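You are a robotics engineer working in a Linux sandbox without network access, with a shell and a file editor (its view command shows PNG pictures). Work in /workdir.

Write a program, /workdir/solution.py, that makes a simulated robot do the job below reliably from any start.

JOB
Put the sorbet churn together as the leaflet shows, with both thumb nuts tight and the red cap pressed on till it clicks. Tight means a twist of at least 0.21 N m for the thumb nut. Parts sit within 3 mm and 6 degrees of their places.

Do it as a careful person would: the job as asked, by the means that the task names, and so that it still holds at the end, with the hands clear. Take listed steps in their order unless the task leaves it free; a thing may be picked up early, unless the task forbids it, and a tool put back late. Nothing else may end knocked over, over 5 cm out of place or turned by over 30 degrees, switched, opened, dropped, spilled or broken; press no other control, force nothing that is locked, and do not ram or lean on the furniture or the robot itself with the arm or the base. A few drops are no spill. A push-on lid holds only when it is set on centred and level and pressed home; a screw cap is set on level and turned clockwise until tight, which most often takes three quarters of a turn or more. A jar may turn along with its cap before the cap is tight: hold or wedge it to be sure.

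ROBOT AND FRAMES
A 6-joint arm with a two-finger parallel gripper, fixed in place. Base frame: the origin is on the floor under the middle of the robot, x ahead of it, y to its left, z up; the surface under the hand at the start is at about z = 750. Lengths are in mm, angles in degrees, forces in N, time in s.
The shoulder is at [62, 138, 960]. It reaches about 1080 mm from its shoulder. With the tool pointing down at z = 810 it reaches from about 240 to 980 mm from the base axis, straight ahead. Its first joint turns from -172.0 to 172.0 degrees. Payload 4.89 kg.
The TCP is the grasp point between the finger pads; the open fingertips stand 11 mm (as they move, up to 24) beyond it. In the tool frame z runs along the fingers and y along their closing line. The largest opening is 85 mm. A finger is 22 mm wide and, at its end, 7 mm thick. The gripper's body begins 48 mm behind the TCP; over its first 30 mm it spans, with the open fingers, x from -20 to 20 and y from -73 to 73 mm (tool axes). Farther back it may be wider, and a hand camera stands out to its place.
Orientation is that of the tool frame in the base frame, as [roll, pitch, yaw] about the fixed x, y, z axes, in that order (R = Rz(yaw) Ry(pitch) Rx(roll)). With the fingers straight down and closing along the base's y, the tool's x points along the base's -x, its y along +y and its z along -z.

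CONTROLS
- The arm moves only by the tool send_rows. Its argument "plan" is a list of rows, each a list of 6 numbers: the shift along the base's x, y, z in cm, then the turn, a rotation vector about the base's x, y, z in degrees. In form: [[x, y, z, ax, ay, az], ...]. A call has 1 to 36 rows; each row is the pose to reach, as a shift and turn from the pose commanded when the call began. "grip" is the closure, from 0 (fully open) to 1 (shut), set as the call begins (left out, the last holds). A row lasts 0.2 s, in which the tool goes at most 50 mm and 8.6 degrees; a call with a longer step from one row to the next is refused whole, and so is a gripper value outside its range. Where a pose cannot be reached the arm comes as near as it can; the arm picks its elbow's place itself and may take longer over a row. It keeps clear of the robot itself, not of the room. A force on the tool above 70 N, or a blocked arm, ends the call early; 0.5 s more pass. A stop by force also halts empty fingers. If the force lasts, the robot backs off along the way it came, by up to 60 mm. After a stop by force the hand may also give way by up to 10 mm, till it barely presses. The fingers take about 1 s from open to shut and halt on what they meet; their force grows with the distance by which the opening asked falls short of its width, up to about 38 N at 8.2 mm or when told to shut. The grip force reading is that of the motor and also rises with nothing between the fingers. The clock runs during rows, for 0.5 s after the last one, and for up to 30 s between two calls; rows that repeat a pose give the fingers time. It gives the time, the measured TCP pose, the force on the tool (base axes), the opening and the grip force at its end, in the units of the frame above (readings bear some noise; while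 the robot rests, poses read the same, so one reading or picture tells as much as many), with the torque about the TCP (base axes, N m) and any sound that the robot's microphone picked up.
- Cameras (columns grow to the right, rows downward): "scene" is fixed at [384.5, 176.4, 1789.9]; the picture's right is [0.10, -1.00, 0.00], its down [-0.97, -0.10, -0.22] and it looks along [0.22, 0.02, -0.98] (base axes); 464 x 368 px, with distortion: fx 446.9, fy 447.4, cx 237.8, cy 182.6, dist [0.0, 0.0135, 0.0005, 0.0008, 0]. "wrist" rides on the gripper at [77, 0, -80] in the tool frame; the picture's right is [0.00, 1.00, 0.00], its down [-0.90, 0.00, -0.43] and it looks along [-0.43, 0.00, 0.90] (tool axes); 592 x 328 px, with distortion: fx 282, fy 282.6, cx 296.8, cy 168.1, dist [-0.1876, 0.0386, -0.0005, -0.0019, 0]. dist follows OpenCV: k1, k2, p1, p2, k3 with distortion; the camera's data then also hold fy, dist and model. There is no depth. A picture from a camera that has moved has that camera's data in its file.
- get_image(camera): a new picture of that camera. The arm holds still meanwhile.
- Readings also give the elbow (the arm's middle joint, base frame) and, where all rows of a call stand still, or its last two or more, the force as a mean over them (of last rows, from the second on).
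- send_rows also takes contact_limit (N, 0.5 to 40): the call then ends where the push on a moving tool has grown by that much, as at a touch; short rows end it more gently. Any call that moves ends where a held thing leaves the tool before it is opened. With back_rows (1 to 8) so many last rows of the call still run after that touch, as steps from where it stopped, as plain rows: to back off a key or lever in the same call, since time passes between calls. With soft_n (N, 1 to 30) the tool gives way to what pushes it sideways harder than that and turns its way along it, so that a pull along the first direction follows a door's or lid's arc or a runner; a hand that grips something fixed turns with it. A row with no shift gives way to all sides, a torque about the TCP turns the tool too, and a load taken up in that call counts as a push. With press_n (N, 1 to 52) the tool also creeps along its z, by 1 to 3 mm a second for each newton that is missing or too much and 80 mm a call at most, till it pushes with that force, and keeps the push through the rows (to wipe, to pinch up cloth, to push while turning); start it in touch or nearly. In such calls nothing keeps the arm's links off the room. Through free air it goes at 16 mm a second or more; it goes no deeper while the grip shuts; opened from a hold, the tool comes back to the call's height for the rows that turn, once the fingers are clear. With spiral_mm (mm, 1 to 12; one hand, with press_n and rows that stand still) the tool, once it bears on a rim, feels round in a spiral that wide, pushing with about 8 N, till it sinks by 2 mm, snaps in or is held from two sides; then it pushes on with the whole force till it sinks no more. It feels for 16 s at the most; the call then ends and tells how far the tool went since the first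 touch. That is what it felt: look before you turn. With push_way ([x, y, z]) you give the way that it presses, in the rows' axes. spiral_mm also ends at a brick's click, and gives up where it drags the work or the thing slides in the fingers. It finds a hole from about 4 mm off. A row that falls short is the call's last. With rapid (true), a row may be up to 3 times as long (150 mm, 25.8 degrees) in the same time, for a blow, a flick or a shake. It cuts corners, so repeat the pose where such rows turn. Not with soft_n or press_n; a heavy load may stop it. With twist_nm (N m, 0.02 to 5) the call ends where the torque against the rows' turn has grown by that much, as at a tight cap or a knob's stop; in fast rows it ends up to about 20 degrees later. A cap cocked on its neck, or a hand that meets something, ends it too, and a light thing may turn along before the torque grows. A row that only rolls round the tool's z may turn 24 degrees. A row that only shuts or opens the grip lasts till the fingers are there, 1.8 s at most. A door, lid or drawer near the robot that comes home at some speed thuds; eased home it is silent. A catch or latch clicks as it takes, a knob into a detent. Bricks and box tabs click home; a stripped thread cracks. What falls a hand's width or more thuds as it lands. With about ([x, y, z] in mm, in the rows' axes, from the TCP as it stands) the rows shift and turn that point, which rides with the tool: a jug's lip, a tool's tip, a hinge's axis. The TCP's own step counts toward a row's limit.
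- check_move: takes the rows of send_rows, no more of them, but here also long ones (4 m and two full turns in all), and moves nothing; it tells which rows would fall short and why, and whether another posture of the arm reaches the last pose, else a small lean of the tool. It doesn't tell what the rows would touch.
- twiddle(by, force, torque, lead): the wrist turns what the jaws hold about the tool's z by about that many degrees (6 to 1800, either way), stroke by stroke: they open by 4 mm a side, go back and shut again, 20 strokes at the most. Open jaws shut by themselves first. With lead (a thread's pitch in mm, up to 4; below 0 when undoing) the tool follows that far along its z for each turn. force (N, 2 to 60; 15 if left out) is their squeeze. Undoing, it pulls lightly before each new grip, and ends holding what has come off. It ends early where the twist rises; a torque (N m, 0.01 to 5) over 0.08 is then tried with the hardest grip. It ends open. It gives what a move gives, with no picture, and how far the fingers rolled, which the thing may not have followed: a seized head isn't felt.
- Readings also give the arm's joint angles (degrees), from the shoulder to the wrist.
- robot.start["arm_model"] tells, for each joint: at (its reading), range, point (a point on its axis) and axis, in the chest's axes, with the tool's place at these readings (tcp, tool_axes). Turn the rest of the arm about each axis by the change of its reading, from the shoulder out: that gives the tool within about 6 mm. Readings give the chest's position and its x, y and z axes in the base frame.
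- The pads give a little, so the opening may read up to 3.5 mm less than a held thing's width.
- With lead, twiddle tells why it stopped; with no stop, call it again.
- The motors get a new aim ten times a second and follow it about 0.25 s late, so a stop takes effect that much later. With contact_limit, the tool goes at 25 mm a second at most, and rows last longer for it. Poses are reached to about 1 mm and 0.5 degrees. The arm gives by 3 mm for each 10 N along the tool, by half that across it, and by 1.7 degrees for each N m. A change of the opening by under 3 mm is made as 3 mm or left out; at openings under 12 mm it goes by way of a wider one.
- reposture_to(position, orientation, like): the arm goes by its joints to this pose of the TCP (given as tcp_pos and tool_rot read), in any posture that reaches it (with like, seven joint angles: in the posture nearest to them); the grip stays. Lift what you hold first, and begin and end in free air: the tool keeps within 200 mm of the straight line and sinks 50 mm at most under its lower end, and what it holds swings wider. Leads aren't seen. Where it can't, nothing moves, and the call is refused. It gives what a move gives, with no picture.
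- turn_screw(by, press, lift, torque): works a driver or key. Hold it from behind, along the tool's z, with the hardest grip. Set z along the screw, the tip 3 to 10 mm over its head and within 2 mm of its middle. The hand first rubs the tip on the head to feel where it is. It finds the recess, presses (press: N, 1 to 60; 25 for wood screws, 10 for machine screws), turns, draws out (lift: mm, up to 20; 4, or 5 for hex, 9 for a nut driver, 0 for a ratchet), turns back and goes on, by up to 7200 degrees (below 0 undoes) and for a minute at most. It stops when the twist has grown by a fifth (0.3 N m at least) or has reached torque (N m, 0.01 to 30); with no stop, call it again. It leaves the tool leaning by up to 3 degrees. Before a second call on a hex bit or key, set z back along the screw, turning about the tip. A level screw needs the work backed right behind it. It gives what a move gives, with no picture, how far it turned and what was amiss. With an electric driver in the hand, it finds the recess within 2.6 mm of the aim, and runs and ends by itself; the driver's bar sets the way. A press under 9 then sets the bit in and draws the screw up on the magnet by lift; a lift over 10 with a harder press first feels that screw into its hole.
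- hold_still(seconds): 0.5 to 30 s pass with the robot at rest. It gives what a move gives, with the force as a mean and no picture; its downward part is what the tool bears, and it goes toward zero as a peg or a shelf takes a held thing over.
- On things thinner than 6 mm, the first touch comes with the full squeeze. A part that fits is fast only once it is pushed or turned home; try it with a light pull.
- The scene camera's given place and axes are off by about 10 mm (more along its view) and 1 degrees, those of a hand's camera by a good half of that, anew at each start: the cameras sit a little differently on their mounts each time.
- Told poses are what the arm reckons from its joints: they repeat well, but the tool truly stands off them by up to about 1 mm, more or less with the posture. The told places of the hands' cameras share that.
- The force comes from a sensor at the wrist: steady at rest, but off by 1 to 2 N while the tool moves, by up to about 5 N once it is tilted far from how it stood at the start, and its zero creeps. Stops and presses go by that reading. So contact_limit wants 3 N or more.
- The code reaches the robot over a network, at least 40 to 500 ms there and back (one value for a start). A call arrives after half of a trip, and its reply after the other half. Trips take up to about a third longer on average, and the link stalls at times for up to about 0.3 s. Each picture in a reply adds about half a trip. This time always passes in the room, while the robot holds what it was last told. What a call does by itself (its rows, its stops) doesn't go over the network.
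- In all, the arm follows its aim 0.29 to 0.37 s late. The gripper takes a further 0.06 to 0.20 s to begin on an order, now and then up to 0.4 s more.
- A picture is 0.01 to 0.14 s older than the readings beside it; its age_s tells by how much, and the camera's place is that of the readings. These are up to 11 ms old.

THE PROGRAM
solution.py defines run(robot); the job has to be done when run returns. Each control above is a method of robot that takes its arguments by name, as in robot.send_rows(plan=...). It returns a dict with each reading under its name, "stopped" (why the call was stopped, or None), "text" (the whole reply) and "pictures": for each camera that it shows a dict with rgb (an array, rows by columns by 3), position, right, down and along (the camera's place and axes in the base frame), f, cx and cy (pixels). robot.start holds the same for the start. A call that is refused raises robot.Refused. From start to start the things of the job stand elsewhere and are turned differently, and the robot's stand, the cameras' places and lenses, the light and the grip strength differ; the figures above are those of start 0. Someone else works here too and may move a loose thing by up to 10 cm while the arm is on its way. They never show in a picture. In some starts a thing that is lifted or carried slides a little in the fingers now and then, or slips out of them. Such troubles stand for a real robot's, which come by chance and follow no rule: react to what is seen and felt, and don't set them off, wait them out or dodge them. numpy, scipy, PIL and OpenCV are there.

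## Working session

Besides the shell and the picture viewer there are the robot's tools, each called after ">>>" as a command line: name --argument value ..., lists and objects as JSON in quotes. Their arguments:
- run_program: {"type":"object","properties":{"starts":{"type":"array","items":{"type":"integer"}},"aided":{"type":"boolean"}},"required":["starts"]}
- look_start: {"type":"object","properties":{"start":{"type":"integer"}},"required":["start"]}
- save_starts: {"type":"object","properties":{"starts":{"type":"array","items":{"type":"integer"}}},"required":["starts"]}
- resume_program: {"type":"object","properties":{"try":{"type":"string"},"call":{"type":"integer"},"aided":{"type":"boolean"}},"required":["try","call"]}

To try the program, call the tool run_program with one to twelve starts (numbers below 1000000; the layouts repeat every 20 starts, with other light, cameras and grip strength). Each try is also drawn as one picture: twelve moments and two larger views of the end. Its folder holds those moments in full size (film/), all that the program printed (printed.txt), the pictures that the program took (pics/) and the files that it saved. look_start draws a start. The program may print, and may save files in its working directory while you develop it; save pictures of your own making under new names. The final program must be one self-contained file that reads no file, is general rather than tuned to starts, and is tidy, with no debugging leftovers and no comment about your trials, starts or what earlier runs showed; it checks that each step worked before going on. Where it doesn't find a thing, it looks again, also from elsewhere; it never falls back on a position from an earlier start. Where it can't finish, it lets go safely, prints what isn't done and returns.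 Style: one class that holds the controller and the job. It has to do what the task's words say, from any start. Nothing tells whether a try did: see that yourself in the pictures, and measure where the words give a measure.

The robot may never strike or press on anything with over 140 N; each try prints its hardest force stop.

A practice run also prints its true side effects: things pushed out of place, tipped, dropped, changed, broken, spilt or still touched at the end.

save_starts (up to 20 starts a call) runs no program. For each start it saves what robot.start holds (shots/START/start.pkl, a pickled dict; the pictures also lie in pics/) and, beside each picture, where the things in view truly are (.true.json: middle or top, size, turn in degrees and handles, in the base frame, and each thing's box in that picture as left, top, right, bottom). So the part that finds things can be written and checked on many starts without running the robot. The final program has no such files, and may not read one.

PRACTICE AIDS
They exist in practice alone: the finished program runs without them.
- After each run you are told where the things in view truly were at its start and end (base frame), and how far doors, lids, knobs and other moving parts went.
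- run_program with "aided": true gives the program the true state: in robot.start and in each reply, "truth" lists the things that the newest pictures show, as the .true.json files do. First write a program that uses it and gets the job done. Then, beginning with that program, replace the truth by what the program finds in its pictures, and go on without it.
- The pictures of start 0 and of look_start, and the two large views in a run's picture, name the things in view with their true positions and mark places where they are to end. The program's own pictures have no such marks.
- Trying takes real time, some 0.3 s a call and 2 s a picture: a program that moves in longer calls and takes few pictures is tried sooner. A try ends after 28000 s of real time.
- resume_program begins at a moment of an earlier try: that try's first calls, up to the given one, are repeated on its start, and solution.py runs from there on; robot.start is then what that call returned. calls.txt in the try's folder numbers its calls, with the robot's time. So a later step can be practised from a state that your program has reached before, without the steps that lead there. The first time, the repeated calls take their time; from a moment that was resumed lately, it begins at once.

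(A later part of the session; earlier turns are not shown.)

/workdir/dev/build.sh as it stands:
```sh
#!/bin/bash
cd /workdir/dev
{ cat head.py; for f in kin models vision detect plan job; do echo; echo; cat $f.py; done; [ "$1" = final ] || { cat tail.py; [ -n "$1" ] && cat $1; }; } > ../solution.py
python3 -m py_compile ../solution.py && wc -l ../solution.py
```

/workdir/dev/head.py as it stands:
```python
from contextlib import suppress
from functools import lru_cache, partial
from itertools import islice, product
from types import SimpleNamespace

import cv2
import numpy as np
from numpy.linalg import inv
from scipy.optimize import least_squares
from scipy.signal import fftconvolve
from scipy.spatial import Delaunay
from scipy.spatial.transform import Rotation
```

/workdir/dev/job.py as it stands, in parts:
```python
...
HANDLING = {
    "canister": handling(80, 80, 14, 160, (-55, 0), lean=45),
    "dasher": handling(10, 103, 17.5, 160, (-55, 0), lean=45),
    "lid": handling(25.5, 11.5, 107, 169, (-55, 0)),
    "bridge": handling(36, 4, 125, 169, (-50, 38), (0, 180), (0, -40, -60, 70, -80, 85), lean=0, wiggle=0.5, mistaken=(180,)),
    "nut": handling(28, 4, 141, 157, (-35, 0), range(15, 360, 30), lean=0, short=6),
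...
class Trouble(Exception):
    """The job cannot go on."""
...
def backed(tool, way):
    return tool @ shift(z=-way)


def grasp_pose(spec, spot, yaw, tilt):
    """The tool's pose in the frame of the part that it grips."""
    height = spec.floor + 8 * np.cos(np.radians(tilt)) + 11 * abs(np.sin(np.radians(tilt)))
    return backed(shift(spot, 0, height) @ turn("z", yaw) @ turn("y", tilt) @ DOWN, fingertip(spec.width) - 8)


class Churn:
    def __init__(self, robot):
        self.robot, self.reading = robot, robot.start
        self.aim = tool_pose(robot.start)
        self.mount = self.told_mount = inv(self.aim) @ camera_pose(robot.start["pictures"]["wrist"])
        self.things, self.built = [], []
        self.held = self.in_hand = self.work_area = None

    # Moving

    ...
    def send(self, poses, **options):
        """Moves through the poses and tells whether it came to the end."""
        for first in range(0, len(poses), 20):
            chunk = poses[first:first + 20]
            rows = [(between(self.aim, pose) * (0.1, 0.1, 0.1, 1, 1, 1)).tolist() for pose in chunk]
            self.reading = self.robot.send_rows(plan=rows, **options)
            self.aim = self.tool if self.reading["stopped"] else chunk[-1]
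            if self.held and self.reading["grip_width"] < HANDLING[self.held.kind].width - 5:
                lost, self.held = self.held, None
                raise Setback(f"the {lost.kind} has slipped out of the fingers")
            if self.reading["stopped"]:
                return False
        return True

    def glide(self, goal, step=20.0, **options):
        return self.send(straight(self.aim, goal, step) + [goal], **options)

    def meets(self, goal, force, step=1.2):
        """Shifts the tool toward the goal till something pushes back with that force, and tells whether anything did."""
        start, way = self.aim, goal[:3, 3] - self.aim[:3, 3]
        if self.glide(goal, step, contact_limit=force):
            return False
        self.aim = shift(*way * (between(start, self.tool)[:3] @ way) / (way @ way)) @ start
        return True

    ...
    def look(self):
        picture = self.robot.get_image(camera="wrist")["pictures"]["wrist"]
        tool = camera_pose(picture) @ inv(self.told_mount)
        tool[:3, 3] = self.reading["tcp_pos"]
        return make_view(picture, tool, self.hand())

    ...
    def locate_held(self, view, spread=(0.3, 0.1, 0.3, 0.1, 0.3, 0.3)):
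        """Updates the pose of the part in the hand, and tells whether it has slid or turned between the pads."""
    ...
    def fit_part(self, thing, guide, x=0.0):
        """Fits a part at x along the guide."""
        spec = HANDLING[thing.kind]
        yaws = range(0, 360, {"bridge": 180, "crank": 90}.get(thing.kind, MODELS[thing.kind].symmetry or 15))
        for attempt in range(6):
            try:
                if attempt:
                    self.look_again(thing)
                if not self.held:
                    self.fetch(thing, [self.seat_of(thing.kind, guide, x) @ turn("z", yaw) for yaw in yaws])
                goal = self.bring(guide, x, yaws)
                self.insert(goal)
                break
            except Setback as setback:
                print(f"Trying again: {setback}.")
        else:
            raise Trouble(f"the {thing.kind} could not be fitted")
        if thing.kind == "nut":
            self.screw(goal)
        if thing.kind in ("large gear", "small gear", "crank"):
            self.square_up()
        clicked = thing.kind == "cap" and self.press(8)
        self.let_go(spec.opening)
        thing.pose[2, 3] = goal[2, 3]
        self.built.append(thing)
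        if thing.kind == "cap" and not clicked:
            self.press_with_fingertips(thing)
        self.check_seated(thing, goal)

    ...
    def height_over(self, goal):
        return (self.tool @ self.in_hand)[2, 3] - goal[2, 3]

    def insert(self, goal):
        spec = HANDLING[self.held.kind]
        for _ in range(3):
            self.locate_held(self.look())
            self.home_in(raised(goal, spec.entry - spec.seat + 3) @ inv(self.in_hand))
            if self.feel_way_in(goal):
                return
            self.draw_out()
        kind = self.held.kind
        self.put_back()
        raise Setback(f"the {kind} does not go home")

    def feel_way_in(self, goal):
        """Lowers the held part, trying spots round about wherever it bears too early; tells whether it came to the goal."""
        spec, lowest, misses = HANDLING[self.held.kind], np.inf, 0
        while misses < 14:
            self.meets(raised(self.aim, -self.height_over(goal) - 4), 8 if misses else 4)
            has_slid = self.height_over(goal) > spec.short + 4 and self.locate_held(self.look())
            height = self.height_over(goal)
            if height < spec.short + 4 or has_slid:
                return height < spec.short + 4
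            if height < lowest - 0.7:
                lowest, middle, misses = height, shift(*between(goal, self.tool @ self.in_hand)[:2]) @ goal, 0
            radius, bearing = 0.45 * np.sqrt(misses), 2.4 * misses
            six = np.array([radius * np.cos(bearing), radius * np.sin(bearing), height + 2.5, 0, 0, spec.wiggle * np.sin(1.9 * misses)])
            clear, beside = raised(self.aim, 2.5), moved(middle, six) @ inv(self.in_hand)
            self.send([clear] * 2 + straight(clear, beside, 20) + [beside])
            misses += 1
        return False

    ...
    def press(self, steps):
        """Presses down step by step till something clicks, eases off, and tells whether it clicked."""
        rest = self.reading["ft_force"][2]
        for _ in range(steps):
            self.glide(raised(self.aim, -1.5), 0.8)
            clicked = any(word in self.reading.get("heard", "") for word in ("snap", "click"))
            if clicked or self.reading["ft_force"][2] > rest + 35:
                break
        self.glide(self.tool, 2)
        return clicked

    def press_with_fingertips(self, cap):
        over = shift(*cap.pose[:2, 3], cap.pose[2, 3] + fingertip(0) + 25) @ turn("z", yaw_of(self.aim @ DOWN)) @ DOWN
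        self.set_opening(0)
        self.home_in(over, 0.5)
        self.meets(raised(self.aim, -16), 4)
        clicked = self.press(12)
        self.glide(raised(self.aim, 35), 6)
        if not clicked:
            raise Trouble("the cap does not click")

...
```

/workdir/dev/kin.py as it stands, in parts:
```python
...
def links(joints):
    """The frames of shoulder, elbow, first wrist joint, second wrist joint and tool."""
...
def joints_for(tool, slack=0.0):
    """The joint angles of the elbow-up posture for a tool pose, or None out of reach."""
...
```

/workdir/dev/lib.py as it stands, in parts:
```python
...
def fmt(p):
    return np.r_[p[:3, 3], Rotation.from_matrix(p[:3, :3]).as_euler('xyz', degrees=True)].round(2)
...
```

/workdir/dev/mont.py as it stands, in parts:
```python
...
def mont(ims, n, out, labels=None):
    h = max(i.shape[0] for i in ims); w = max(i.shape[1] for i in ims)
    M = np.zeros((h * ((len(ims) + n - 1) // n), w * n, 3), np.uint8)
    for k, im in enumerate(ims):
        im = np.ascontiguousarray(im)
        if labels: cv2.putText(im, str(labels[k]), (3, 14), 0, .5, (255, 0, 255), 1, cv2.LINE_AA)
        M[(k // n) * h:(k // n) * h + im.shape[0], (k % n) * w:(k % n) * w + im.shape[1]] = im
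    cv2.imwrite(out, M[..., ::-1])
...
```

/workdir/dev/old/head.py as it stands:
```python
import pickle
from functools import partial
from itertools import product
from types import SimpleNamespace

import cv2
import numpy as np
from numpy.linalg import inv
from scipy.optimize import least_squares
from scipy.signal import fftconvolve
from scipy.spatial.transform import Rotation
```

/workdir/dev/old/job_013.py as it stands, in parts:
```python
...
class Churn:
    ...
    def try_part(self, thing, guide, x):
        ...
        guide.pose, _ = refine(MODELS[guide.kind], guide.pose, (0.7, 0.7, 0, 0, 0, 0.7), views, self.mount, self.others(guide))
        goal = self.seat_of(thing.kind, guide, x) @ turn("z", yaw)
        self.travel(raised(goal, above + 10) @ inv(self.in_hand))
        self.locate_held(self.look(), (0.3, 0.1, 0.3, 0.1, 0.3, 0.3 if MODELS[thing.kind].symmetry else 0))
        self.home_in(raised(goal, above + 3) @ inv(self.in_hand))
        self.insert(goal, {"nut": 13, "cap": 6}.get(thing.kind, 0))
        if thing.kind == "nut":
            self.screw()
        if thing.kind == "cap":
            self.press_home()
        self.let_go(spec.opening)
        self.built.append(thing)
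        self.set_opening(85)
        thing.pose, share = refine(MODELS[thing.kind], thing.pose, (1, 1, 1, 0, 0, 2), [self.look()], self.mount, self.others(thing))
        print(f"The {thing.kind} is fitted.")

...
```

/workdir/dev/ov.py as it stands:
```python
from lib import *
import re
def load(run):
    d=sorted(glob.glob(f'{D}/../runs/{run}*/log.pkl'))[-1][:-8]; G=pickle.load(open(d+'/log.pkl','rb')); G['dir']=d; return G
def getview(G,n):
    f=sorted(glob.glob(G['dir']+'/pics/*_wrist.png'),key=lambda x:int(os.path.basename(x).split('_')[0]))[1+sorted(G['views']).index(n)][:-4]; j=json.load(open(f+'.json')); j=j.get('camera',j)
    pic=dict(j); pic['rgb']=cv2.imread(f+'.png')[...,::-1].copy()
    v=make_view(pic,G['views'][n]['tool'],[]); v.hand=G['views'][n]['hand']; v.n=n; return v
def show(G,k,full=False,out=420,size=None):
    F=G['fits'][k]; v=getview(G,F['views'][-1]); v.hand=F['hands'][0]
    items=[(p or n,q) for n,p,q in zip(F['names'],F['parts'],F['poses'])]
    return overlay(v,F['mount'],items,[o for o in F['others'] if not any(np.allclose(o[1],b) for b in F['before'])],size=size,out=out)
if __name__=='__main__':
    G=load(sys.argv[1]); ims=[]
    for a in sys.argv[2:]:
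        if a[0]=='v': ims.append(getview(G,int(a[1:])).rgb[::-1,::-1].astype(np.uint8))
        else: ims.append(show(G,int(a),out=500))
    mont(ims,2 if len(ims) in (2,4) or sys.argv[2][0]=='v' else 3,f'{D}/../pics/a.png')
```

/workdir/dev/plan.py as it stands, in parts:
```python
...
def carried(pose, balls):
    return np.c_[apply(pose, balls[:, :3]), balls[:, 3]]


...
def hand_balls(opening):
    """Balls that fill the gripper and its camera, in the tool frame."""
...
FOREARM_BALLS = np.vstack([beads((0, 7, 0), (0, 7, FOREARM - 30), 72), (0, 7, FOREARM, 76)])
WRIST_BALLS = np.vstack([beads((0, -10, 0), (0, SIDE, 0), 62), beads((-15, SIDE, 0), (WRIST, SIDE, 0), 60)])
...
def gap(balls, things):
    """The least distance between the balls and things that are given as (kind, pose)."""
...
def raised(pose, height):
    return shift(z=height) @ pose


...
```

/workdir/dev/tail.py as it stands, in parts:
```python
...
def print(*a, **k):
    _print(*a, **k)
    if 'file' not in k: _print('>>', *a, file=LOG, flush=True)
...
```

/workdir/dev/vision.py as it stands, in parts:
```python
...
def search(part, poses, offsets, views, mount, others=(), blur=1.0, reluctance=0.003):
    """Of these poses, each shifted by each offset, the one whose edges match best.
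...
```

>>> resume_program --try "021_start45" --call 368

```text
start 45: the program ran to its end; ended at 1272 s after 13 calls; force stops 0; side effects: churn cap is still touched; picture: runs/022_start45/film.png
truly, at the start (base frame, mm): churn pail middle [625.0, 310.0, 828.0], turned -90.0 degrees; churn canister middle [624.0, 499.0, 800.0], turned -78.0 degrees; churn dasher middle [769.0, 633.0, 825.0], turned 61.0 degrees; canister lid middle [490.0, 595.0, 762.0], turned 19.0 degrees; gear bridge middle [489.0, 366.0, 773.0], turned -79.0 degrees; large gear middle [479.0, 97.0, 760.0], turned -167.0 degrees; small gear middle [658.0, 149.0, 778.0], turned -5.0 degrees; churn crank middle [690.0, 50.0, 772.0], turned -89.0 degrees; thumb nut middle [571.0, 119.0, 758.0], turned 159.0 degrees; thumb nut middle [488.0, 186.0, 758.0], turned -104.0 degrees; shaft cap middle [579.0, 65.0, 757.0], turned 72.0 degrees; leaflet middle [852.0, 162.0, 883.0], turned -87.0 degrees
truly, at the end (base frame, mm): churn pail middle [625.0, 310.0, 828.0], turned -90.0 degrees; churn canister middle [625.0, 310.0, 814.0], turned -78.0 degrees; canister lid middle [625.0, 309.0, 870.0], turned -10.0 degrees; gear bridge middle [625.0, 310.0, 898.0], turned -90.0 degrees; large gear middle [624.0, 309.0, 909.0], turned -89.0 degrees; small gear middle [658.0, 149.0, 778.0], turned -5.0 degrees; churn crank middle [690.0, 50.0, 772.0], turned -89.0 degrees; thumb nut middle [625.0, 222.0, 899.0], turned -160.0 degrees; thumb nut middle [624.0, 398.0, 899.0], turned -70.0 degrees; shaft cap middle [624.0, 309.0, 930.0], turned 102.0 degrees; leaflet middle [852.0, 162.0, 883.0], turned -87.0 degrees
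start [624.1 308.5 940.3] [1.1, -0.3, 1.1] 17.9 None
open [624.1 308.5 940.4] [1.0, -0.3, 0.3] 32.0 snap
open [624.1 308.5 940.4] [1.1, -0.2, 0.2] 32.0 None
shut [624.1 308.5 940.4] [1.4, -0.3, 0.4] 17.9 None
pull [623.9 308.9 941. ] [1.1, -0.1, -0.8] 17.9 None
pull [623.8 308.9 942.3] [1.3, -0.5, -2.7] 17.9 None
pull [623.9 308.9 943.2] [0.9, -0.1, -3.1] 17.9 None
pull [624.1 308.8 945.4] [0.7, -0.4, -3.7] 17.9 None
pull [624.3 308.8 946.1] [0.9, 0.1, -3.1] 17.9 None
pull [624.3 308.8 948.7] [1.0, -0.3, -3.2] 17.9 None
pull [624.2 308.6 949.5] [1.5, -0.7, -3.7] 17.9 None
pull [624.2 308.7 950.7] [1.8, -0.6, -3.7] 17.9 None
```

>>> resume_program --try "020_start27" --call 296

```text
start 27: the program ran to its end; ended at 876 s after 13 calls; force stops 0; side effects: churn cap is still touched; picture: runs/023_start27/film.png
truly, at the start (base frame, mm): churn pail middle [815.0, 281.0, 828.0], turned -90.0 degrees; churn canister middle [968.0, 491.0, 800.0], turned -22.0 degrees; churn dasher middle [646.0, 280.0, 825.0], turned 158.0 degrees; canister lid middle [765.0, 472.0, 762.0], turned -13.0 degrees; gear bridge middle [625.0, -37.0, 773.0], turned 86.0 degrees; large gear middle [849.0, 103.0, 760.0], turned 92.0 degrees; small gear middle [727.0, -50.0, 778.0], turned 83.0 degrees; churn crank middle [735.0, 124.0, 772.0], turned -172.0 degrees; thumb nut middle [708.0, 43.0, 758.0], turned -72.0 degrees; thumb nut middle [728.0, -133.0, 758.0], turned -179.0 degrees; shaft cap middle [864.0, -16.0, 757.0], turned -57.0 degrees
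truly, at the end (base frame, mm): churn pail middle [815.0, 281.0, 828.0], turned -90.0 degrees; churn canister middle [815.0, 281.0, 814.0], turned 54.0 degrees; canister lid middle [816.0, 282.0, 870.0], turned -27.0 degrees; gear bridge middle [815.0, 282.0, 898.0], turned -90.0 degrees; large gear middle [816.0, 282.0, 910.0], turned 91.0 degrees; churn crank middle [735.0, 124.0, 772.0], turned -172.0 degrees; thumb nut middle [814.0, 369.0, 899.0], turned -16.0 degrees; thumb nut middle [815.0, 193.0, 899.0], turned -101.0 degrees; shaft cap middle [816.0, 282.0, 929.0], turned -26.0 degrees; leaflet middle [1021.0, 121.0, 883.0], turned -93.0 degrees
start [815.5 281.8 939.2] [1.5, 0.2, 0.2] 18.0 None
open [815.5 281.8 939.2] [1.2, 0.4, 0.1] 31.9 None
open [815.5 281.8 939.2] [1.2, 0.3, 0.0] 31.9 None
shut [815.5 281.8 939.2] [1.4, 0.3, 0.1] 18.0 None
pull [815.5 281.9 939.8] [1.4, 0.1, -1.1] 18.0 None
pull [815.2 282.  941.1] [0.8, 0.2, -2.8] 18.0 None
pull [815.5 282.1 941.8] [1.5, -0.2, -3.3] 18.0 None
pull [814.9 282.1 943.4] [0.7, -0.1, -3.8] 18.0 None
pull [814.9 282.3 945.2] [0.7, -0.2, -3.2] 18.0 None
pull [815.2 282.4 946.7] [0.6, 0.2, -3.4] 18.0 None
pull [815.2 282.2 948.2] [0.8, 0.3, -3.8] 18.0 None
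pull [815.2 282.6 949.5] [1.1, 0.5, -4.2] 18.0 None
```

```bash
cd /workdir/dev && python3 - <<'E'
s=open('job.py').read()
def rep(a,b):
    global s
    assert s.count(a)==1,a
    s=s.replace(a,b)
rep('''        self.held = self.in_hand = self.work_area = None
''','''        self.held = self.in_hand = self.work_area = None
        self.clicked = False
''')
rep('''            self.aim = self.tool if self.reading["stopped"] else chunk[-1]
''','''            self.aim = self.tool if self.reading["stopped"] else chunk[-1]
            self.clicked |= any(sound in self.reading.get("heard", "") for sound in ("snap", "click"))
''')
rep('''        clicked = thing.kind == "cap" and self.press(8)
''','''        if thing.kind == "cap":
            self.press(8)
''')
rep('''if thing.kind == "cap" and not clicked:''','''if thing.kind == "cap" and not self.clicked:''')
rep('''        spec = HANDLING[self.held.kind]
        for _ in range(3):
''','''        spec, self.clicked = HANDLING[self.held.kind], False
        for _ in range(3):
''')
rep('''            has_slid = self.height_over(goal) > spec.short + 4 and self.locate_held(self.look())
            height = self.height_over(goal)
            if height < spec.short + 4 or has_slid:
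                return height < spec.short + 4
''','''            if self.height_over(goal) < spec.short + 4 or self.clicked and self.held.kind == "cap":
                return True
            if self.locate_held(self.look()):
                return self.height_over(goal) < spec.short + 4
            height = self.height_over(goal)
''')
rep('''        """Presses down step by step till something clicks, eases off, and tells whether it clicked."""
        rest = self.reading["ft_force"][2]
        for _ in range(steps):
            self.glide(raised(self.aim, -1.5), 0.8)
            clicked = any(word in self.reading.get("heard", "") for word in ("snap", "click"))
            if clicked or self.reading["ft_force"][2] > rest + 35:
                break
        self.glide(self.tool, 2)
        return clicked
''','''        """Presses down step by step till something has clicked, and eases off."""
        rest = self.reading["ft_force"][2]
        for _ in range(steps):
            if self.clicked or self.reading["ft_force"][2] > rest + 35:
                break
            self.glide(raised(self.aim, -1.5), 0.8)
        self.glide(self.tool, 2)
''')
rep('''        clicked = self.press(12)
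        self.glide(raised(self.aim, 35), 6)
        if not clicked:''','''        self.press(12)
        self.glide(raised(self.aim, 35), 6)
        if not self.clicked:''')
open('job.py','w').write(s)
E
cat > t21.py <<'E'
import glob,re
for f in sorted(glob.glob('../runs/0*/log.txt')):
    Ls=open(f).read().split('\n'); last=None
    for i,l in enumerate(Ls):
        m=re.match(r'#(\d+) t([\d.]+) (\S+) .*p=(\S+)',l)
        if m and '20.0,0.0,0.0,0.0]' in m[3] and 'contact' not in l: last=m
        if m and 'left the tool' in l: print(f[8:19],[x for x in Ls[i:i+3] if 'slipped' in x][:1],'lift',last and (last[1],last[4]),'drop',m[1],m[4],m[3][:4],re.search('in row \d+',l) and re.search('in row \d+',l)[0],'thud' in l or 'thud' in Ls[i+3])
E
python3 t21.py 2>/dev/null | sed 's/>> Trying again: the //; s/ has slipped out of the fingers.//'; grep -c SLID ../runs/019*/log.txt ../runs/020*/log.txt ../runs/021*/log.txt | cut -d: -f2 | xargs
```

```text
016_start16 ['canister'] lift ('41', '885.7,436.9,865.1') drop 42 864.0,425.0,1003.8 20r[ in row 5 False
016_start8/ ['lid'] lift ('116', '638.1,604.4,805.7') drop 117 641.7,607.3,962.8 17r[ in row 5 False
018_start23 ['bridge'] lift ('151', '510.4,333.2,797.5') drop 152 510.7,332.8,982.2 20r[ in row 6 False
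018_start24 ['canister'] lift ('40', '845.2,530.9,865.1') drop 41 816.8,510.7,992.8 20r[ in row 5 False
018_start26 ['canister'] lift ('42', '748.1,566.7,865.1') drop 43 717.1,540.1,1042.8 20r[ in row 5 False
019_start43 ['lid'] lift ('109', '544.8,508.5,806.0') drop 110 638.3,428.9,967.9 14r[ in row 8 True
019_start54 ['canister'] lift ('40', '903.9,476.8,865.2') drop 41 860.3,451.1,1003.3 20r[ in row 5 False
019_start54 ['dasher'] lift ('109', '599.4,509.4,898.0') drop 110 600.0,509.7,1048.9 13r[ in row 4 False
019_start54 ['lid'] lift ('172', '761.8,466.1,805.9') drop 173 764.6,453.0,962.6 11r[ in row 5 False
019_start54 ['bridge'] lift ('251', '549.7,250.6,797.9') drop 252 635.3,313.4,972.0 16r[ in row 13 True
020_start38 ['bridge'] lift ('148', '614.8,331.0,797.6') drop 149 612.1,306.0,948.5 20r[ in row 13 True
020_start40 ['lid'] lift ('111', '672.1,365.7,806.2') drop 112 700.3,324.4,964.2 12r[ in row 6 True
1 0 2 1 0 2 0 0 0 0 0 0 0 0 1
```

```bash
cd /workdir/dev && cat > x4.py <<'E'


_fwi = Churn.feel_way_in
def fwi(self, goal):
    if self.held.kind == 'dasher':
        self.meets(raised(self.aim, -60), 4); raise Trouble('test')
    return _fwi(self, goal)
Churn.feel_way_in = fwi
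E
./build.sh x4.py
```

```text
1371 ../solution.py
```

>>> run_program --starts '[28]'

```text
start 28: the program ran to its end; ended at 218 s after 94 calls; force stops 0; side effects: none; picture: runs/024_start28/film.png
truly, at the start (base frame, mm): churn pail middle [804.0, 375.0, 828.0], turned -84.0 degrees; churn canister middle [898.0, 554.0, 800.0], turned -120.0 degrees; churn dasher middle [771.0, 666.0, 825.0], turned -80.0 degrees; canister lid middle [637.0, 606.0, 762.0], turned -96.0 degrees; gear bridge middle [613.0, 315.0, 773.0], turned 100.0 degrees; large gear middle [810.0, 187.0, 760.0], turned -83.0 degrees; small gear middle [711.0, 136.0, 778.0], turned -15.0 degrees; churn crank middle [592.0, 111.0, 772.0], turned -96.0 degrees; thumb nut middle [679.0, 484.0, 758.0], turned 62.0 degrees; thumb nut middle [844.0, 10.0, 758.0], turned 37.0 degrees; shaft cap middle [880.0, 233.0, 757.0], turned 12.0 degrees
truly, at the end (base frame, mm): churn pail middle [804.0, 375.0, 828.0], turned -84.0 degrees; churn canister middle [804.0, 374.0, 814.0], turned -39.0 degrees; churn dasher middle [750.0, 575.0, 825.0], turned -81.0 degrees; canister lid middle [637.0, 606.0, 762.0], turned -96.0 degrees; gear bridge middle [613.0, 315.0, 773.0], turned 100.0 degrees; large gear middle [810.0, 187.0, 760.0], turned -83.0 degrees; small gear middle [711.0, 136.0, 778.0], turned -15.0 degrees; churn crank middle [592.0, 111.0, 772.0], turned -96.0 degrees; thumb nut middle [679.0, 484.0, 758.0], turned 62.0 degrees; thumb nut middle [844.0, 10.0, 758.0], turned 37.0 degrees; shaft cap middle [880.0, 233.0, 757.0], turned 12.0 degrees
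Not done: test. Not fitted: bridge, lid, large gear, crank, cap, dasher, nut, nut, small gear.
```

```bash
cd /workdir/dev && ./build.sh
```

```text
1363 ../solution.py
```

>>> run_program --starts '[60,61,62,63,64,65]'

```text
start 60: the program ran to its end; ended at 625 s after 260 calls; force stops 0; side effects: none; picture: runs/025_start60/film.png
truly, at the start (base frame, mm): churn pail middle [718.0, 169.0, 828.0], turned -103.0 degrees; churn canister middle [870.0, 458.0, 800.0], turned 85.0 degrees; churn dasher middle [755.0, 528.0, 825.0], turned -158.0 degrees; canister lid middle [673.0, 366.0, 762.0], turned 34.0 degrees; gear bridge middle [574.0, 157.0, 773.0], turned -92.0 degrees; large gear middle [682.0, -49.0, 760.0], turned 3.0 degrees; small gear middle [789.0, -105.0, 778.0], turned -37.0 degrees; churn crank middle [592.0, -31.0, 772.0], turned 3.0 degrees; thumb nut middle [537.0, 357.0, 758.0], turned -152.0 degrees; thumb nut middle [576.0, -120.0, 758.0], turned -70.0 degrees; shaft cap middle [516.0, 202.0, 757.0], turned 96.0 degrees
truly, at the end (base frame, mm): churn pail middle [718.0, 169.0, 828.0], turned -103.0 degrees; churn canister middle [719.0, 169.0, 814.0], turned -153.0 degrees; churn dasher middle [719.0, 168.0, 843.0], turned -103.0 degrees; canister lid middle [720.0, 168.0, 869.0], turned 20.0 degrees; gear bridge middle [522.0, 224.0, 763.0], turned -92.0 degrees; large gear middle [682.0, -49.0, 760.0], turned 3.0 degrees; small gear middle [789.0, -105.0, 778.0], turned -37.0 degrees; churn crank middle [592.0, -31.0, 772.0], turned 3.0 degrees; thumb nut middle [537.0, 357.0, 758.0], turned -152.0 degrees; thumb nut middle [576.0, -120.0, 758.0], turned -70.0 degrees; shaft cap middle [516.0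, 202.0, 757.0], turned 96.0 degrees
Trying again: the bridge has slipped out of the fingers.
Trying again: the bridge is not where it was.
Trying again: the bridge has slipped out of the fingers.
Not done: the bridge is not to be seen. Not fitted: bridge, large gear, crank, cap, nut, nut, small gear.

start 61: the program ran to its end; ended at 1055 s after 372 calls; force stops 0; side effects: none; picture: runs/025_start61/film.png
truly, at the start (base frame, mm): churn pail middle [673.0, 206.0, 828.0], turned -88.0 degrees; churn canister middle [597.0, 510.0, 800.0], turned -11.0 degrees; churn dasher middle [805.0, 491.0, 825.0], turned -148.0 degrees; canister lid middle [583.0, 384.0, 762.0], turned -66.0 degrees; gear bridge middle [532.0, 169.0, 773.0], turned -76.0 degrees; large gear middle [710.0, -66.0, 760.0], turned 20.0 degrees; small gear middle [531.0, -124.0, 778.0], turned -18.0 degrees; churn crank middle [622.0, -6.0, 772.0], turned -67.0 degrees; thumb nut middle [594.0, -80.0, 758.0], turned 102.0 degrees; thumb nut middle [513.0, -13.0, 758.0], turned 169.0 degrees; shaft cap middle [484.0, -84.0, 757.0], turned -177.0 degrees
truly, at the end (base frame, mm): churn pail middle [673.0, 206.0, 828.0], turned -88.0 degrees; churn canister middle [674.0, 206.0, 814.0], turned -39.0 degrees; canister lid middle [674.0, 206.0, 869.0], turned -95.0 degrees; gear bridge middle [673.0, 207.0, 898.0], turned 92.0 degrees; large gear middle [674.0, 206.0, 901.0], turned 1.0 degrees; small gear middle [672.0, 252.0, 919.0], turned 93.0 degrees; churn crank middle [670.0, 279.0, 949.0], turned 93.0 degrees; thumb nut middle [676.0, 118.0, 899.0], turned 56.0 degrees; thumb nut middle [670.0, 294.0, 899.0], turned -131.0 degrees; shaft cap middle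 [674.0, 206.0, 918.0], turned -115.0 degrees
The churn is put together.

start 62: the program ran to its end; ended at 1076 s after 371 calls; force stops 0; side effects: none; picture: runs/025_start62/film.png
truly, at the start (base frame, mm): churn pail middle [767.0, 278.0, 828.0], turned -90.0 degrees; churn canister middle [779.0, 437.0, 800.0], turned 175.0 degrees; churn dasher middle [907.0, 502.0, 825.0], turned 65.0 degrees; canister lid middle [629.0, 497.0, 762.0], turned -101.0 degrees; gear bridge middle [652.0, 289.0, 773.0], turned -89.0 degrees; large gear middle [709.0, 46.0, 760.0], turned -68.0 degrees; small gear middle [883.0, 363.0, 778.0], turned -36.0 degrees; churn crank middle [600.0, 42.0, 772.0], turned -51.0 degrees; thumb nut middle [595.0, 153.0, 758.0], turned -51.0 degrees; thumb nut middle [684.0, -65.0, 758.0], turned -82.0 degrees; shaft cap middle [802.0, -1.0, 757.0], turned -61.0 degrees
truly, at the end (base frame, mm): churn pail middle [767.0, 278.0, 828.0], turned -89.0 degrees; churn canister middle [767.0, 279.0, 814.0], turned 147.0 degrees; canister lid middle [767.0, 278.0, 869.0], turned -114.0 degrees; gear bridge middle [767.0, 279.0, 898.0], turned -89.0 degrees; large gear middle [767.0, 279.0, 901.0], turned -88.0 degrees; small gear middle [883.0, 363.0, 778.0], turned -36.0 degrees; churn crank middle [600.0, 42.0, 772.0], turned -51.0 degrees; thumb nut middle [765.0, 366.0, 899.0], turned -75.0 degrees; thumb nut middle [768.0, 190.0, 899.0], turned -9.0 degrees; shaft cap middle [767.0, 279.0, 918.0], turned -29.0 degrees
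Trying again: the small gear is not where it was.
Not done: the small gear cannot be gripped where it stands. Not fitted: crank, small gear.

start 63: the program ran to its end; ended at 1101 s after 404 calls; force stops 0; side effects: none; picture: runs/025_start63/film.png
truly, at the start (base frame, mm): churn pail middle [681.0, 290.0, 828.0], turned -176.0 degrees; churn canister middle [816.0, 518.0, 800.0], turned 178.0 degrees; churn dasher middle [663.0, 551.0, 825.0], turned -122.0 degrees; canister lid middle [545.0, 508.0, 762.0], turned 163.0 degrees; gear bridge middle [514.0, 293.0, 773.0], turned -84.0 degrees; large gear middle [746.0, 137.0, 760.0], turned -86.0 degrees; small gear middle [592.0, 14.0, 778.0], turned 120.0 degrees; churn crank middle [650.0, 144.0, 772.0], turned 127.0 degrees; thumb nut middle [534.0, 75.0, 758.0], turned 177.0 degrees; thumb nut middle [658.0, 23.0, 758.0], turned -91.0 degrees; shaft cap middle [483.0, 32.0, 757.0], turned 117.0 degrees
truly, at the end (base frame, mm): churn pail middle [681.0, 290.0, 828.0], turned -176.0 degrees; churn canister middle [682.0, 290.0, 814.0], turned -73.0 degrees; canister lid middle [682.0, 291.0, 869.0], turned 136.0 degrees; gear bridge middle [682.0, 290.0, 898.0], turned -176.0 degrees; large gear middle [682.0, 292.0, 901.0], turned -86.0 degrees; small gear middle [638.0, 288.0, 919.0], turned 94.0 degrees; churn crank middle [611.0, 286.0, 949.0], turned -176.0 degrees; thumb nut middle [769.0, 296.0, 899.0], turned 174.0 degrees; thumb nut middle [594.0, 285.0, 899.0], turned -99.0 degrees; shaft cap middle [682.0, 291.0, 918.0], turned 151.0 degrees
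Trying again: the fingers missed the lid.
The churn is put together.

start 64: the program ran to its end; ended at 1081 s after 400 calls; force stops 0; side effects: none; picture: runs/025_start64/film.png
truly, at the start (base frame, mm): churn pail middle [703.0, 271.0, 828.0], turned 103.0 degrees; churn canister middle [846.0, 532.0, 800.0], turned -122.0 degrees; churn dasher middle [690.0, 524.0, 825.0], turned 85.0 degrees; canister lid middle [531.0, 512.0, 762.0], turned -15.0 degrees; gear bridge middle [555.0, 314.0, 773.0], turned -82.0 degrees; large gear middle [712.0, 50.0, 760.0], turned -170.0 degrees; small gear middle [559.0, -34.0, 778.0], turned -93.0 degrees; churn crank middle [481.0, 224.0, 772.0], turned 106.0 degrees; thumb nut middle [549.0, 43.0, 758.0], turned -48.0 degrees; thumb nut middle [476.0, 417.0, 758.0], turned 37.0 degrees; shaft cap middle [481.0, 69.0, 757.0], turned -6.0 degrees
truly, at the end (base frame, mm): churn pail middle [703.0, 272.0, 828.0], turned 103.0 degrees; churn canister middle [704.0, 272.0, 814.0], turned -82.0 degrees; canister lid middle [704.0, 272.0, 869.0], turned -26.0 degrees; gear bridge middle [704.0, 273.0, 898.0], turned 103.0 degrees; large gear middle [703.0, 272.0, 901.0], turned -77.0 degrees; small gear middle [693.0, 316.0, 919.0], turned 13.0 degrees; churn crank middle [687.0, 343.0, 949.0], turned 103.0 degrees; thumb nut middle [723.0, 186.0, 899.0], turned -62.0 degrees; thumb nut middle [683.0, 358.0, 899.0], turned 93.0 degrees; shaft cap middle [703.0, 272.0, 918.0], turned 23.0 degrees
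Trying again: the canister has slipped out of the fingers.
Trying again: the fingers missed the nut.
The churn is put together.

start 65: the program ran to its end; ended at 258 s after 93 calls; force stops 0; side effects: none; picture: runs/025_start65/film.png
truly, at the start (base frame, mm): churn pail middle [625.0, 310.0, 828.0], turned -90.0 degrees; churn canister middle [624.0, 499.0, 800.0], turned -78.0 degrees; churn dasher middle [769.0, 633.0, 825.0], turned 61.0 degrees; canister lid middle [490.0, 595.0, 762.0], turned 19.0 degrees; gear bridge middle [489.0, 366.0, 773.0], turned -79.0 degrees; large gear middle [479.0, 97.0, 760.0], turned -167.0 degrees; small gear middle [658.0, 149.0, 778.0], turned -5.0 degrees; churn crank middle [690.0, 50.0, 772.0], turned -89.0 degrees; thumb nut middle [571.0, 119.0, 758.0], turned 159.0 degrees; thumb nut middle [488.0, 186.0, 758.0], turned -104.0 degrees; shaft cap middle [579.0, 65.0, 757.0], turned 72.0 degrees
truly, at the end (base frame, mm): churn pail middle [625.0, 310.0, 828.0], turned -90.0 degrees; churn canister middle [756.0, 457.0, 790.0], turned -113.0 degrees; churn dasher middle [769.0, 633.0, 825.0], turned 61.0 degrees; canister lid middle [490.0, 595.0, 762.0], turned 19.0 degrees; gear bridge middle [489.0, 366.0, 773.0], turned -79.0 degrees; large gear middle [479.0, 97.0, 760.0], turned -167.0 degrees; small gear middle [658.0, 149.0, 778.0], turned -5.0 degrees; churn crank middle [690.0, 50.0, 772.0], turned -89.0 degrees; thumb nut middle [571.0, 119.0, 758.0], turned 159.0 degrees; thumb nut middle [488.0, 186.0, 758.0], turned -104.0 degrees; shaft cap middle [579.0, 65.0, 757.0], turned 72.0 degrees
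Trying again: the canister has slipped out of the fingers.
Not done: the canister is not to be seen. Not fitted: bridge, lid, large gear, crank, cap, canister, dasher, nut, nut, small gear.
```

```bash
cd /workdir/dev && sed -n '/pick small gear/,$p' ../runs/025_start62/log.txt | grep -v '^view' | sed -E 's/ ?mean force.*//; s/joints allow.*//; s/F=.*w=/w=/' | cut -c1-130 | grep -vE 'fit.* (crank|cap)' | head -48; ls ../runs/025_start60/film ../runs/025_start65/film | xargs
```

```text
== pick small gear
#329 t963.5 2r[0.0,0.0,0.0,0.0,0.0,0.0] {'grip': 0.62} p=767.5,278.2,984.3 r=180.0,0.0,-163.2 w=32.5
#330 t964.6 2r[0.0,0.0,0.0,0.0,0.0,0.0]  p=767.5,278.2,984.3 r=180.0,0.0,-163.2 w=32.5
#331 t969.5 20r[-288.9,-545.2,-20.6,-0.0,0.2,-64.3]  p=478.9,-267.3,963.1 r=180.0,0.0,132.2 w=32.5 
#332 t971.7 7r[-71.6,-22.9,-54.5,0.0,0.0,-9.6]  p=406.9,-289.8,908.9 r=-179.8,0.1,122.7 w=32.5
fit230 small gear v[333] 407.3 -290.3 750.0 0.0 0.0 10.1 d=0.4,0.1,0.0,0.0,0.0,-0.2 s=0.11
>> Trying again: the small gear is not where it was.
== look_again small gear
#334 t975.1 12r[63.1,230.4,136.1,0.0,0.0,57.2]  p=470.4,-59.3,1044.5 r=-180.0,-0.1,179.8 w=32.5
#336 t978.5 12r[10.0,310.0,0.0,0.0,0.0,0.0]  p=479.9,250.2,1044.8 r=-180.0,-0.2,179.8 w=32.5
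#338 t982.0 12r[-40.0,310.0,0.0,0.0,0.0,10.0]  p=439.8,560.2,1044.7 r=-179.8,-0.1,-170.0 w=32.5
#340 t984.5 8r[200.0,-40.0,0.0,0.0,0.0,20.0]  p=640.4,520.1,1044.2 r=180.0,-0.1,-150.3 w=32.5
#342 t987.6 10r[90.0,-190.0,0.0,0.0,0.0,60.0]  p=730.0,330.7,1045.1 r=-179.9,0.1,-90.1 w=32.5
#344 t991.4 14r[-30.0,-130.0,0.0,0.0,0.0,-90.0]  p=700.0,200.5,1044.8 r=179.9,0.0,179.8 w=32.5
#346 t995.3 14r[60.0,-50.0,0.0,0.0,0.0,-90.0]  p=760.4,150.5,1044.4 r=-179.8,-0.2,90.1 w=32.5
#348 t999.1 14r[-60.0,-210.0,0.0,0.0,0.0,90.0]  p=700.2,-59.5,1044.9 r=-180.0,-0.2,179.7 w=32.5
fit232 small gear v[345, 347, 349] 408.9 -289.6 750.0 0.0 0.0 10.7 d=0.0,-1.2,0.0,0.0,0.0,0.4 s=0.24
fit233 whole v[345, 347, 349] 767.5 278.0 750.0 0.0 0.0 90.4 d=0.1,0.4,0.0,0.0,0.0,-0.0 s=0.55
fit234 small gear v[345, 347, 349] 407.5 -289.7 750.0 0.0 0.0 0.5 d=-0.5,-1.7,0.0,0.0,0.0,0.5 s=0.24
fit235 small gear v[345, 347, 349] 875.4 353.4 750.0 0.0 0.0 50.1 d=0.4,1.4,0.0,0.0,0.0,-0.1 s=0.27
fit236 small gear v[345, 347, 349] 612.6 49.0 750.0 0.0 0.0 70.1 d=-0.4,-1.0,0.0,0.0,0.0,-0.2 s=0.18
#350 t1015.7 10r[-270.0,70.0,0.0,0.0,0.0,40.0]  p=429.9,10.2,1044.6 r=-179.9,-0.2,-140.3 w=32.5
#352 t1019.1 12r[10.0,310.0,0.0,0.0,0.0,0.0]  p=440.0,320.9,1044.8 r=180.0,-0.3,-140.3 w=32.5
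#354 t1022.6 12r[-40.0,310.0,0.0,0.0,0.0,10.0]  p=399.9,630.7,1044.6 r=-179.7,-0.3,-130.1 w=32.5
#356 t1025.2 8r[200.0,-40.0,0.0,0.0,0.0,20.0]  p=600.1,590.2,1044.8 r=-179.8,-0.3,-110.3 w=32.5
#358 t1028.2 10r[90.0,-190.0,0.0,0.0,0.0,60.0]  p=690.0,400.7,1044.6 r=-179.8,-0.1,-50.1 w=32.5
#360 t1032.0 14r[-30.0,-130.0,0.0,-0.0,-0.0,-90.0]  p=660.4,270.6,1044.6 r=179.9,0.1,-140.2 w=32.5
#362 t1035.8 14r[60.0,-50.0,0.0,0.0,0.0,-90.0]  p=720.0,220.7,1045.0 r=180.0,-0.3,129.9 w=32.5
#364 t1039.6 14r[-60.0,-210.0,0.0,0.0,0.0,90.0]  p=660.4,10.5,1044.7 r=-180.0,-0.1,-140.0 w=32.5
fit238 small gear v[361, 363, 365] 408.6 -289.5 750.0 0.0 0.0 10.6 d=-0.3,-1.2,0.0,0.0,0.0,0.3 s=0.20
fit239 whole v[361, 363, 365] 767.3 277.9 750.0 0.0 0.0 90.5 d=-0.1,-0.0,0.0,0.0,0.0,0.1 s=0.55
fit240 small gear v[361, 363, 365] 885.8 363.6 750.0 0.0 0.0 8.0 d=-0.2,-0.4,0.0,0.0,0.0,-2.1 s=0.30
fit241 small gear v[361, 363, 365] 406.6 -289.4 750.0 0.0 0.0 80.3 d=-0.4,-1.4,0.0,0.0,0.0,-0.1 s=0.23
fit242 small gear v[361, 363, 365] 612.2 53.7 750.0 0.0 0.0 70.2 d=-0.8,-0.3,0.0,0.0,0.0,-0.1 s=0.16
== pick small gear
#366 t1062.8 2r[0.0,0.0,0.0,0.0,0.0,0.0] {'grip': 0.62} p=660.4,10.5,1044.8 r=-180.0,-0.1,-140.0 w=32.5
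#367 t1064.0 2r[0.0,0.0,0.0,0.0,0.0,0.0]  p=660.4,10.5,1044.8 r=-180.0,-0.1,-140.0 w=32.5
#368 t1068.2 17r[207.9,384.1,-138.2,-16.1,2.8,80.0]  p=867.7,395.0,906.5 r=-179.9,-15.0,-59.8 w=32.5
fit243 small gear v[369] 882.6 363.7 750.0 0.0 0.0 -2.0 d=0.8,0.1,0.0,0.0,0.0,-1.9 s=0.39
fit244 small gear v[369] 882.4 363.4 750.0 0.0 0.0 28.0 d=-0.2,-0.3,0.0,0.0,0.0,-0.1 s=0.34
fit245 small gear v[369] 882.4 363.4 750.0 0.0 0.0 57.9 d=-0.2,-0.3,0.0,0.0,0.0,-0.1 s=0.35
fit246 small gear v[369] 882.7 363.6 750.0 0.0 0.0 -2.9 d=0.1,-0.1,0.0,0.0,0.0,-1.0 s=0.38
fit247 small gear v[369] 882.4 363.3 750.0 0.0 0.0 27.1 d=-0.2,-0.3,0.0,0.0,0.0,-0.0 s=0.35
fit248 small gear v[369] 882.5 363.4 750.0 0.0 0.0 57.0 d=-0.1,-0.3,0.0,0.0,0.0,-0.1 s=0.37
== pick small gear
== leave
#370 t1074.5 20r[-287.1,-123.0,186.1,15.8,-8.9,-119.7]  p=581.1,271.6,1092.6 r=-179.9,0.1,179.8 w=32.5 
#371 t1075.5 1r[0.0,0.0,0.0,0.0,0.0,0.0]  p=581.2,271.6,1092.5 r=-179.9,0.1,179.9 w=32.5
../runs/025_start60/film: 00_0s.png 01_27s.png 02_73s.png 03_95s.png 04_129s.png 05_167s.png 06_199s.png 07_251s.png 08_311s.png 09_411s.png 10_483s.png 11_625s.png ../runs/025_start65/film: 00_0s.png 01_13s.png 02_27s.png 03_71s.png 04_87s.png 05_101s.png 06_114s.png 07_129s.png 08_152s.png 09_172s.png 10_215s.png 11_258s.png
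```

```bash
cd /workdir/dev && grep -E '^fit.*small' ../runs/025_start62/log.txt | head -3 | cut -c1-120; python3 - <<'E'
from ov import *
G=load('025_start62')
a=[getview(G,n).rgb[::-1,::-1].astype(np.uint8) for n in (333,369)]
b=[cv2.imread(f'../runs/025_start{s}/film/{f}')[...,::-1] for s,f in ((60,'11_625s.png'),(65,'11_258s.png'))]
print(b[0].shape)
mont(a+[cv2.resize(x,(592,int(592*x.shape[0]/x.shape[1])),interpolation=cv2.INTER_AREA) for x in b],2,'../pics/a.png')
E
```

```text
fit43 small gear v[12, 14, 16] 406.9 -290.4 750.0 0.0 0.0 10.3 d=0.9,-1.4,0.0,0.0,0.0,0.3 s=0.29
fit44 small gear v[12, 14, 16] 886.0 364.5 750.0 0.0 0.0 19.7 d=-0.0,0.5,0.0,0.0,0.0,-0.4 s=0.30
fit45 small gear v[12, 14, 16] 611.8 50.9 750.0 0.0 0.0 69.0 d=-0.2,-0.1,0.0,0.0,0.0,-1.4 s=0.17
(400, 640, 3)
```

View /workdir/pics/a.png

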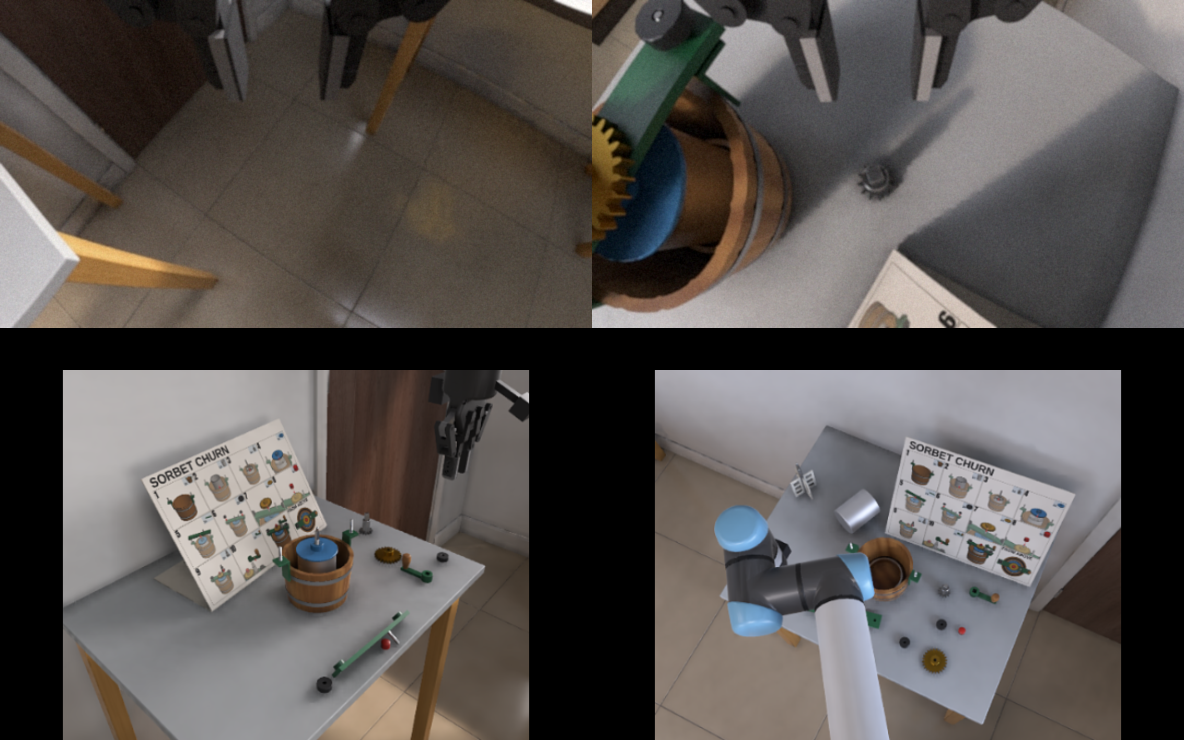

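```bash
cd /workdir/dev && cat > t22.py <<'E'
from ov import *
G=load('025_start62'); F=G['fits'][246]; others=F['others']; pose=F['poses'][0]
print([(n,fmt(p)[[0,1,5]]) for n,p in others if n in('leaflet','pail')])
spec=HANDLING['small gear']; hand=hand_balls(spec.opening)
for tilt in (0,15,-15,25,-25,35,-35):
    row=[]
    for yaw in spec.yaws:
        tool=pose@grasp_pose(spec,0,yaw,tilt); j=joints_for(tool)
        if j is None: row.append('      -       '); continue
        worst=(99,'')
        for w in (0,30,60,120):
            t=backed(tool,w); j=joints_for(t)
            if j is None: worst=min(worst,(-99,f'reach{w}')); continue
            _,el,pi,_,_=links(j)
            for nm,b in (('h',carried(t,hand)),('f',carried(el,FOREARM_BALLS)),('w',carried(pi,WRIST_BALLS))):
                for o in others: worst=min(worst,(gap(b,[o]),nm+o[0][:4]+str(w)))
        row.append(f'{worst[0]:3.0f} {worst[1]:8s}{gap(carried(tool,hand),[("small gear",pose)]):2.0f}')
    print(f'{tilt:3d}','|'.join(row))
E
python3 t22.py
```

```text
[('leaflet', array([923.9 , 110.51,   0.25])), ('pail', array([767.33, 277.93,  90.51]))]
  0 -99 reach120 6|-99 reach120 6|-99 reach120 6|-99 reach120 6|      -       |-99 reach120 6|-99 reach120 6|-99 reach120 6
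 15       -       |      -       |-99 reach120 6|  2 hpail0   6|      -       | -7 hpail0   6|-99 reach120 6|      -       
-15 -21 hbrid30  6|-15 hpail0   6|-99 reach120 6|      -       |      -       |      -       |-99 reach120 6| -1 hbrid0   6
 25       -       |      -       |-99 reach120 6|-14 fcap0    6|      -       |-19 hpail0   6|-99 reach120 6|      -       
-25 -26 hbrid30  6|-24 hpail0   6|-99 reach120 6|      -       |      -       |      -       |-99 reach120 6|-14 fcap0    6
 35       -       |      -       |      -       |-25 fcap0    6|      -       |-19 hpail0   6|-99 reach120 6|      -       
-35 -29 hpail0   6|-27 hpail0   6|-99 reach120 6|      -       |      -       |      -       |      -       |-25 fcap0    6
```

```bash
cd /workdir/dev && cl() { grep -v '^view' | sed -E 's/ ?mean force[^|]*\|//; s/ ?mean force.*\]//; s/joints allow[^]]*\]//; s/F=.*w=/w=/; s/,0.0,0.0,0.0\]/]/' | cut -c1-175; }; grep -B4 -A2 'left the tool' ../runs/025_start65/log.txt | cl;  grep -B3 -A2 'left the tool' ../runs/025_start60/log.txt | cl; grep -B1 -A1 'left the tool' ../runs/025_start64/log.txt | cl; grep -B6 'not where' ../runs/025_start60/log.txt | cl; python3 - <<'E'
from ov import *
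G=load('025_start60'); print(sorted(G['views'])[-26:]); G=load('025_start65'); print(sorted(G['views'])[-26:])
E
```

```text
fit94 whole v[40] 625.2 498.6 838.5 -0.0 0.0 29.9 d=-0.0,-0.4,0.0,0.0,0.0,0.0 s=0.68
fit95 whole v[40] 625.1 498.8 838.3 -0.0 -0.1 29.9 d=-0.1,-0.2,-0.1,0.0,-0.1,0.0 s=0.62
#41 t106.2 6r[0.0,0.0,20.0]  p=625.5,499.5,862.5 r=179.8,-0.1,-150.0 w=80.0 
== bring pail
#42 t108.0 13r[53.5,-175.6,160.5,0.1,0.2,-15.1]  p=626.4,499.6,1048.8 r=179.8,0.0,-150.0 w=70.5  | heard: thud | stopped in row 5: the held thing left the tool; the commanded 
>> Trying again: the canister has slipped out of the fingers.
== look_again canister
fit138 whole v[138] 572.4 96.9 761.7 0.2 -0.3 -92.0 d=0.0,-0.2,-0.2,-0.2,0.0,0.0 s=0.68
#139 t313.7 6r[0.0,0.0,20.0]  p=572.1,95.8,797.7 r=179.8,0.1,88.0 w=36.0 
== set_down
#140 t315.1 4r[0.5,-57.0,4.9,0.1,-0.1,0.1]  p=572.8,39.3,802.6 r=179.8,-0.1,88.0 w=26.0  | stopped in row 4: the held thing left the tool; the commanded pose is now the measur
>> Trying again: the bridge has slipped out of the fingers.
== look_again bridge
--
fit199 whole v[209] 574.8 224.4 761.7 0.1 -0.1 88.0 d=0.0,0.1,-0.4,0.2,-0.0,-0.1 s=0.73
#210 t460.5 6r[0.0,0.0,20.0]  p=575.0,225.0,797.6 r=-180.0,-0.2,-91.9 w=36.0 
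== bring pail
#211 t462.1 19r[87.2,-82.0,169.1,-0.1,-0.1,78.8]  p=552.8,212.1,907.4 r=-179.8,-0.1,-92.0 w=26.4  | stopped in row 3: the held thing left the tool; the commanded pose is now t
>> Trying again: the bridge has slipped out of the fingers.
== look_again bridge
== bring pail
#41 t104.8 20r[-82.9,-233.6,158.2,-2.2,-0.4,110.6]  p=796.7,410.9,1017.3 r=178.8,-6.9,123.2 w=70.5  | heard: thud | stopped in row 12: the held thing left the tool; the comman
>> Trying again: the canister has slipped out of the fingers.
fit157 bridge v[160] 577.2 156.3 750.0 0.0 0.0 87.8 d=0.0,0.1,0.0,0.0,0.0,0.0 s=0.58
fit158 bridge v[160] 577.2 156.3 750.0 0.0 0.0 -92.2 d=0.0,0.0,0.0,0.0,0.0,0.0 s=0.48
#161 t364.8 3r[0.0,11.7,0.0,0.0,-0.0,-0.0]  p=574.6,96.5,897.8 r=179.8,-0.2,87.9 w=50.0 
#162 t366.4 4r[0.0,-0.0,-75.0]  p=574.5,96.2,823.0 r=179.8,-0.2,87.9 w=50.0 
fit159 bridge v[163] 573.0 161.3 750.0 0.0 0.0 88.1 d=-0.2,0.0,0.0,0.0,0.0,0.3 s=0.17
>> Trying again: the bridge is not where it was.
[204, 209, 213, 215, 217, 219, 221, 223, 225, 227, 229, 231, 233, 235, 237, 239, 241, 243, 245, 247, 249, 251, 253, 255, 257, 259]
[35, 40, 45, 47, 49, 51, 53, 55, 57, 59, 61, 63, 65, 67, 69, 71, 73, 75, 77, 79, 81, 83, 85, 87, 89, 91]
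```

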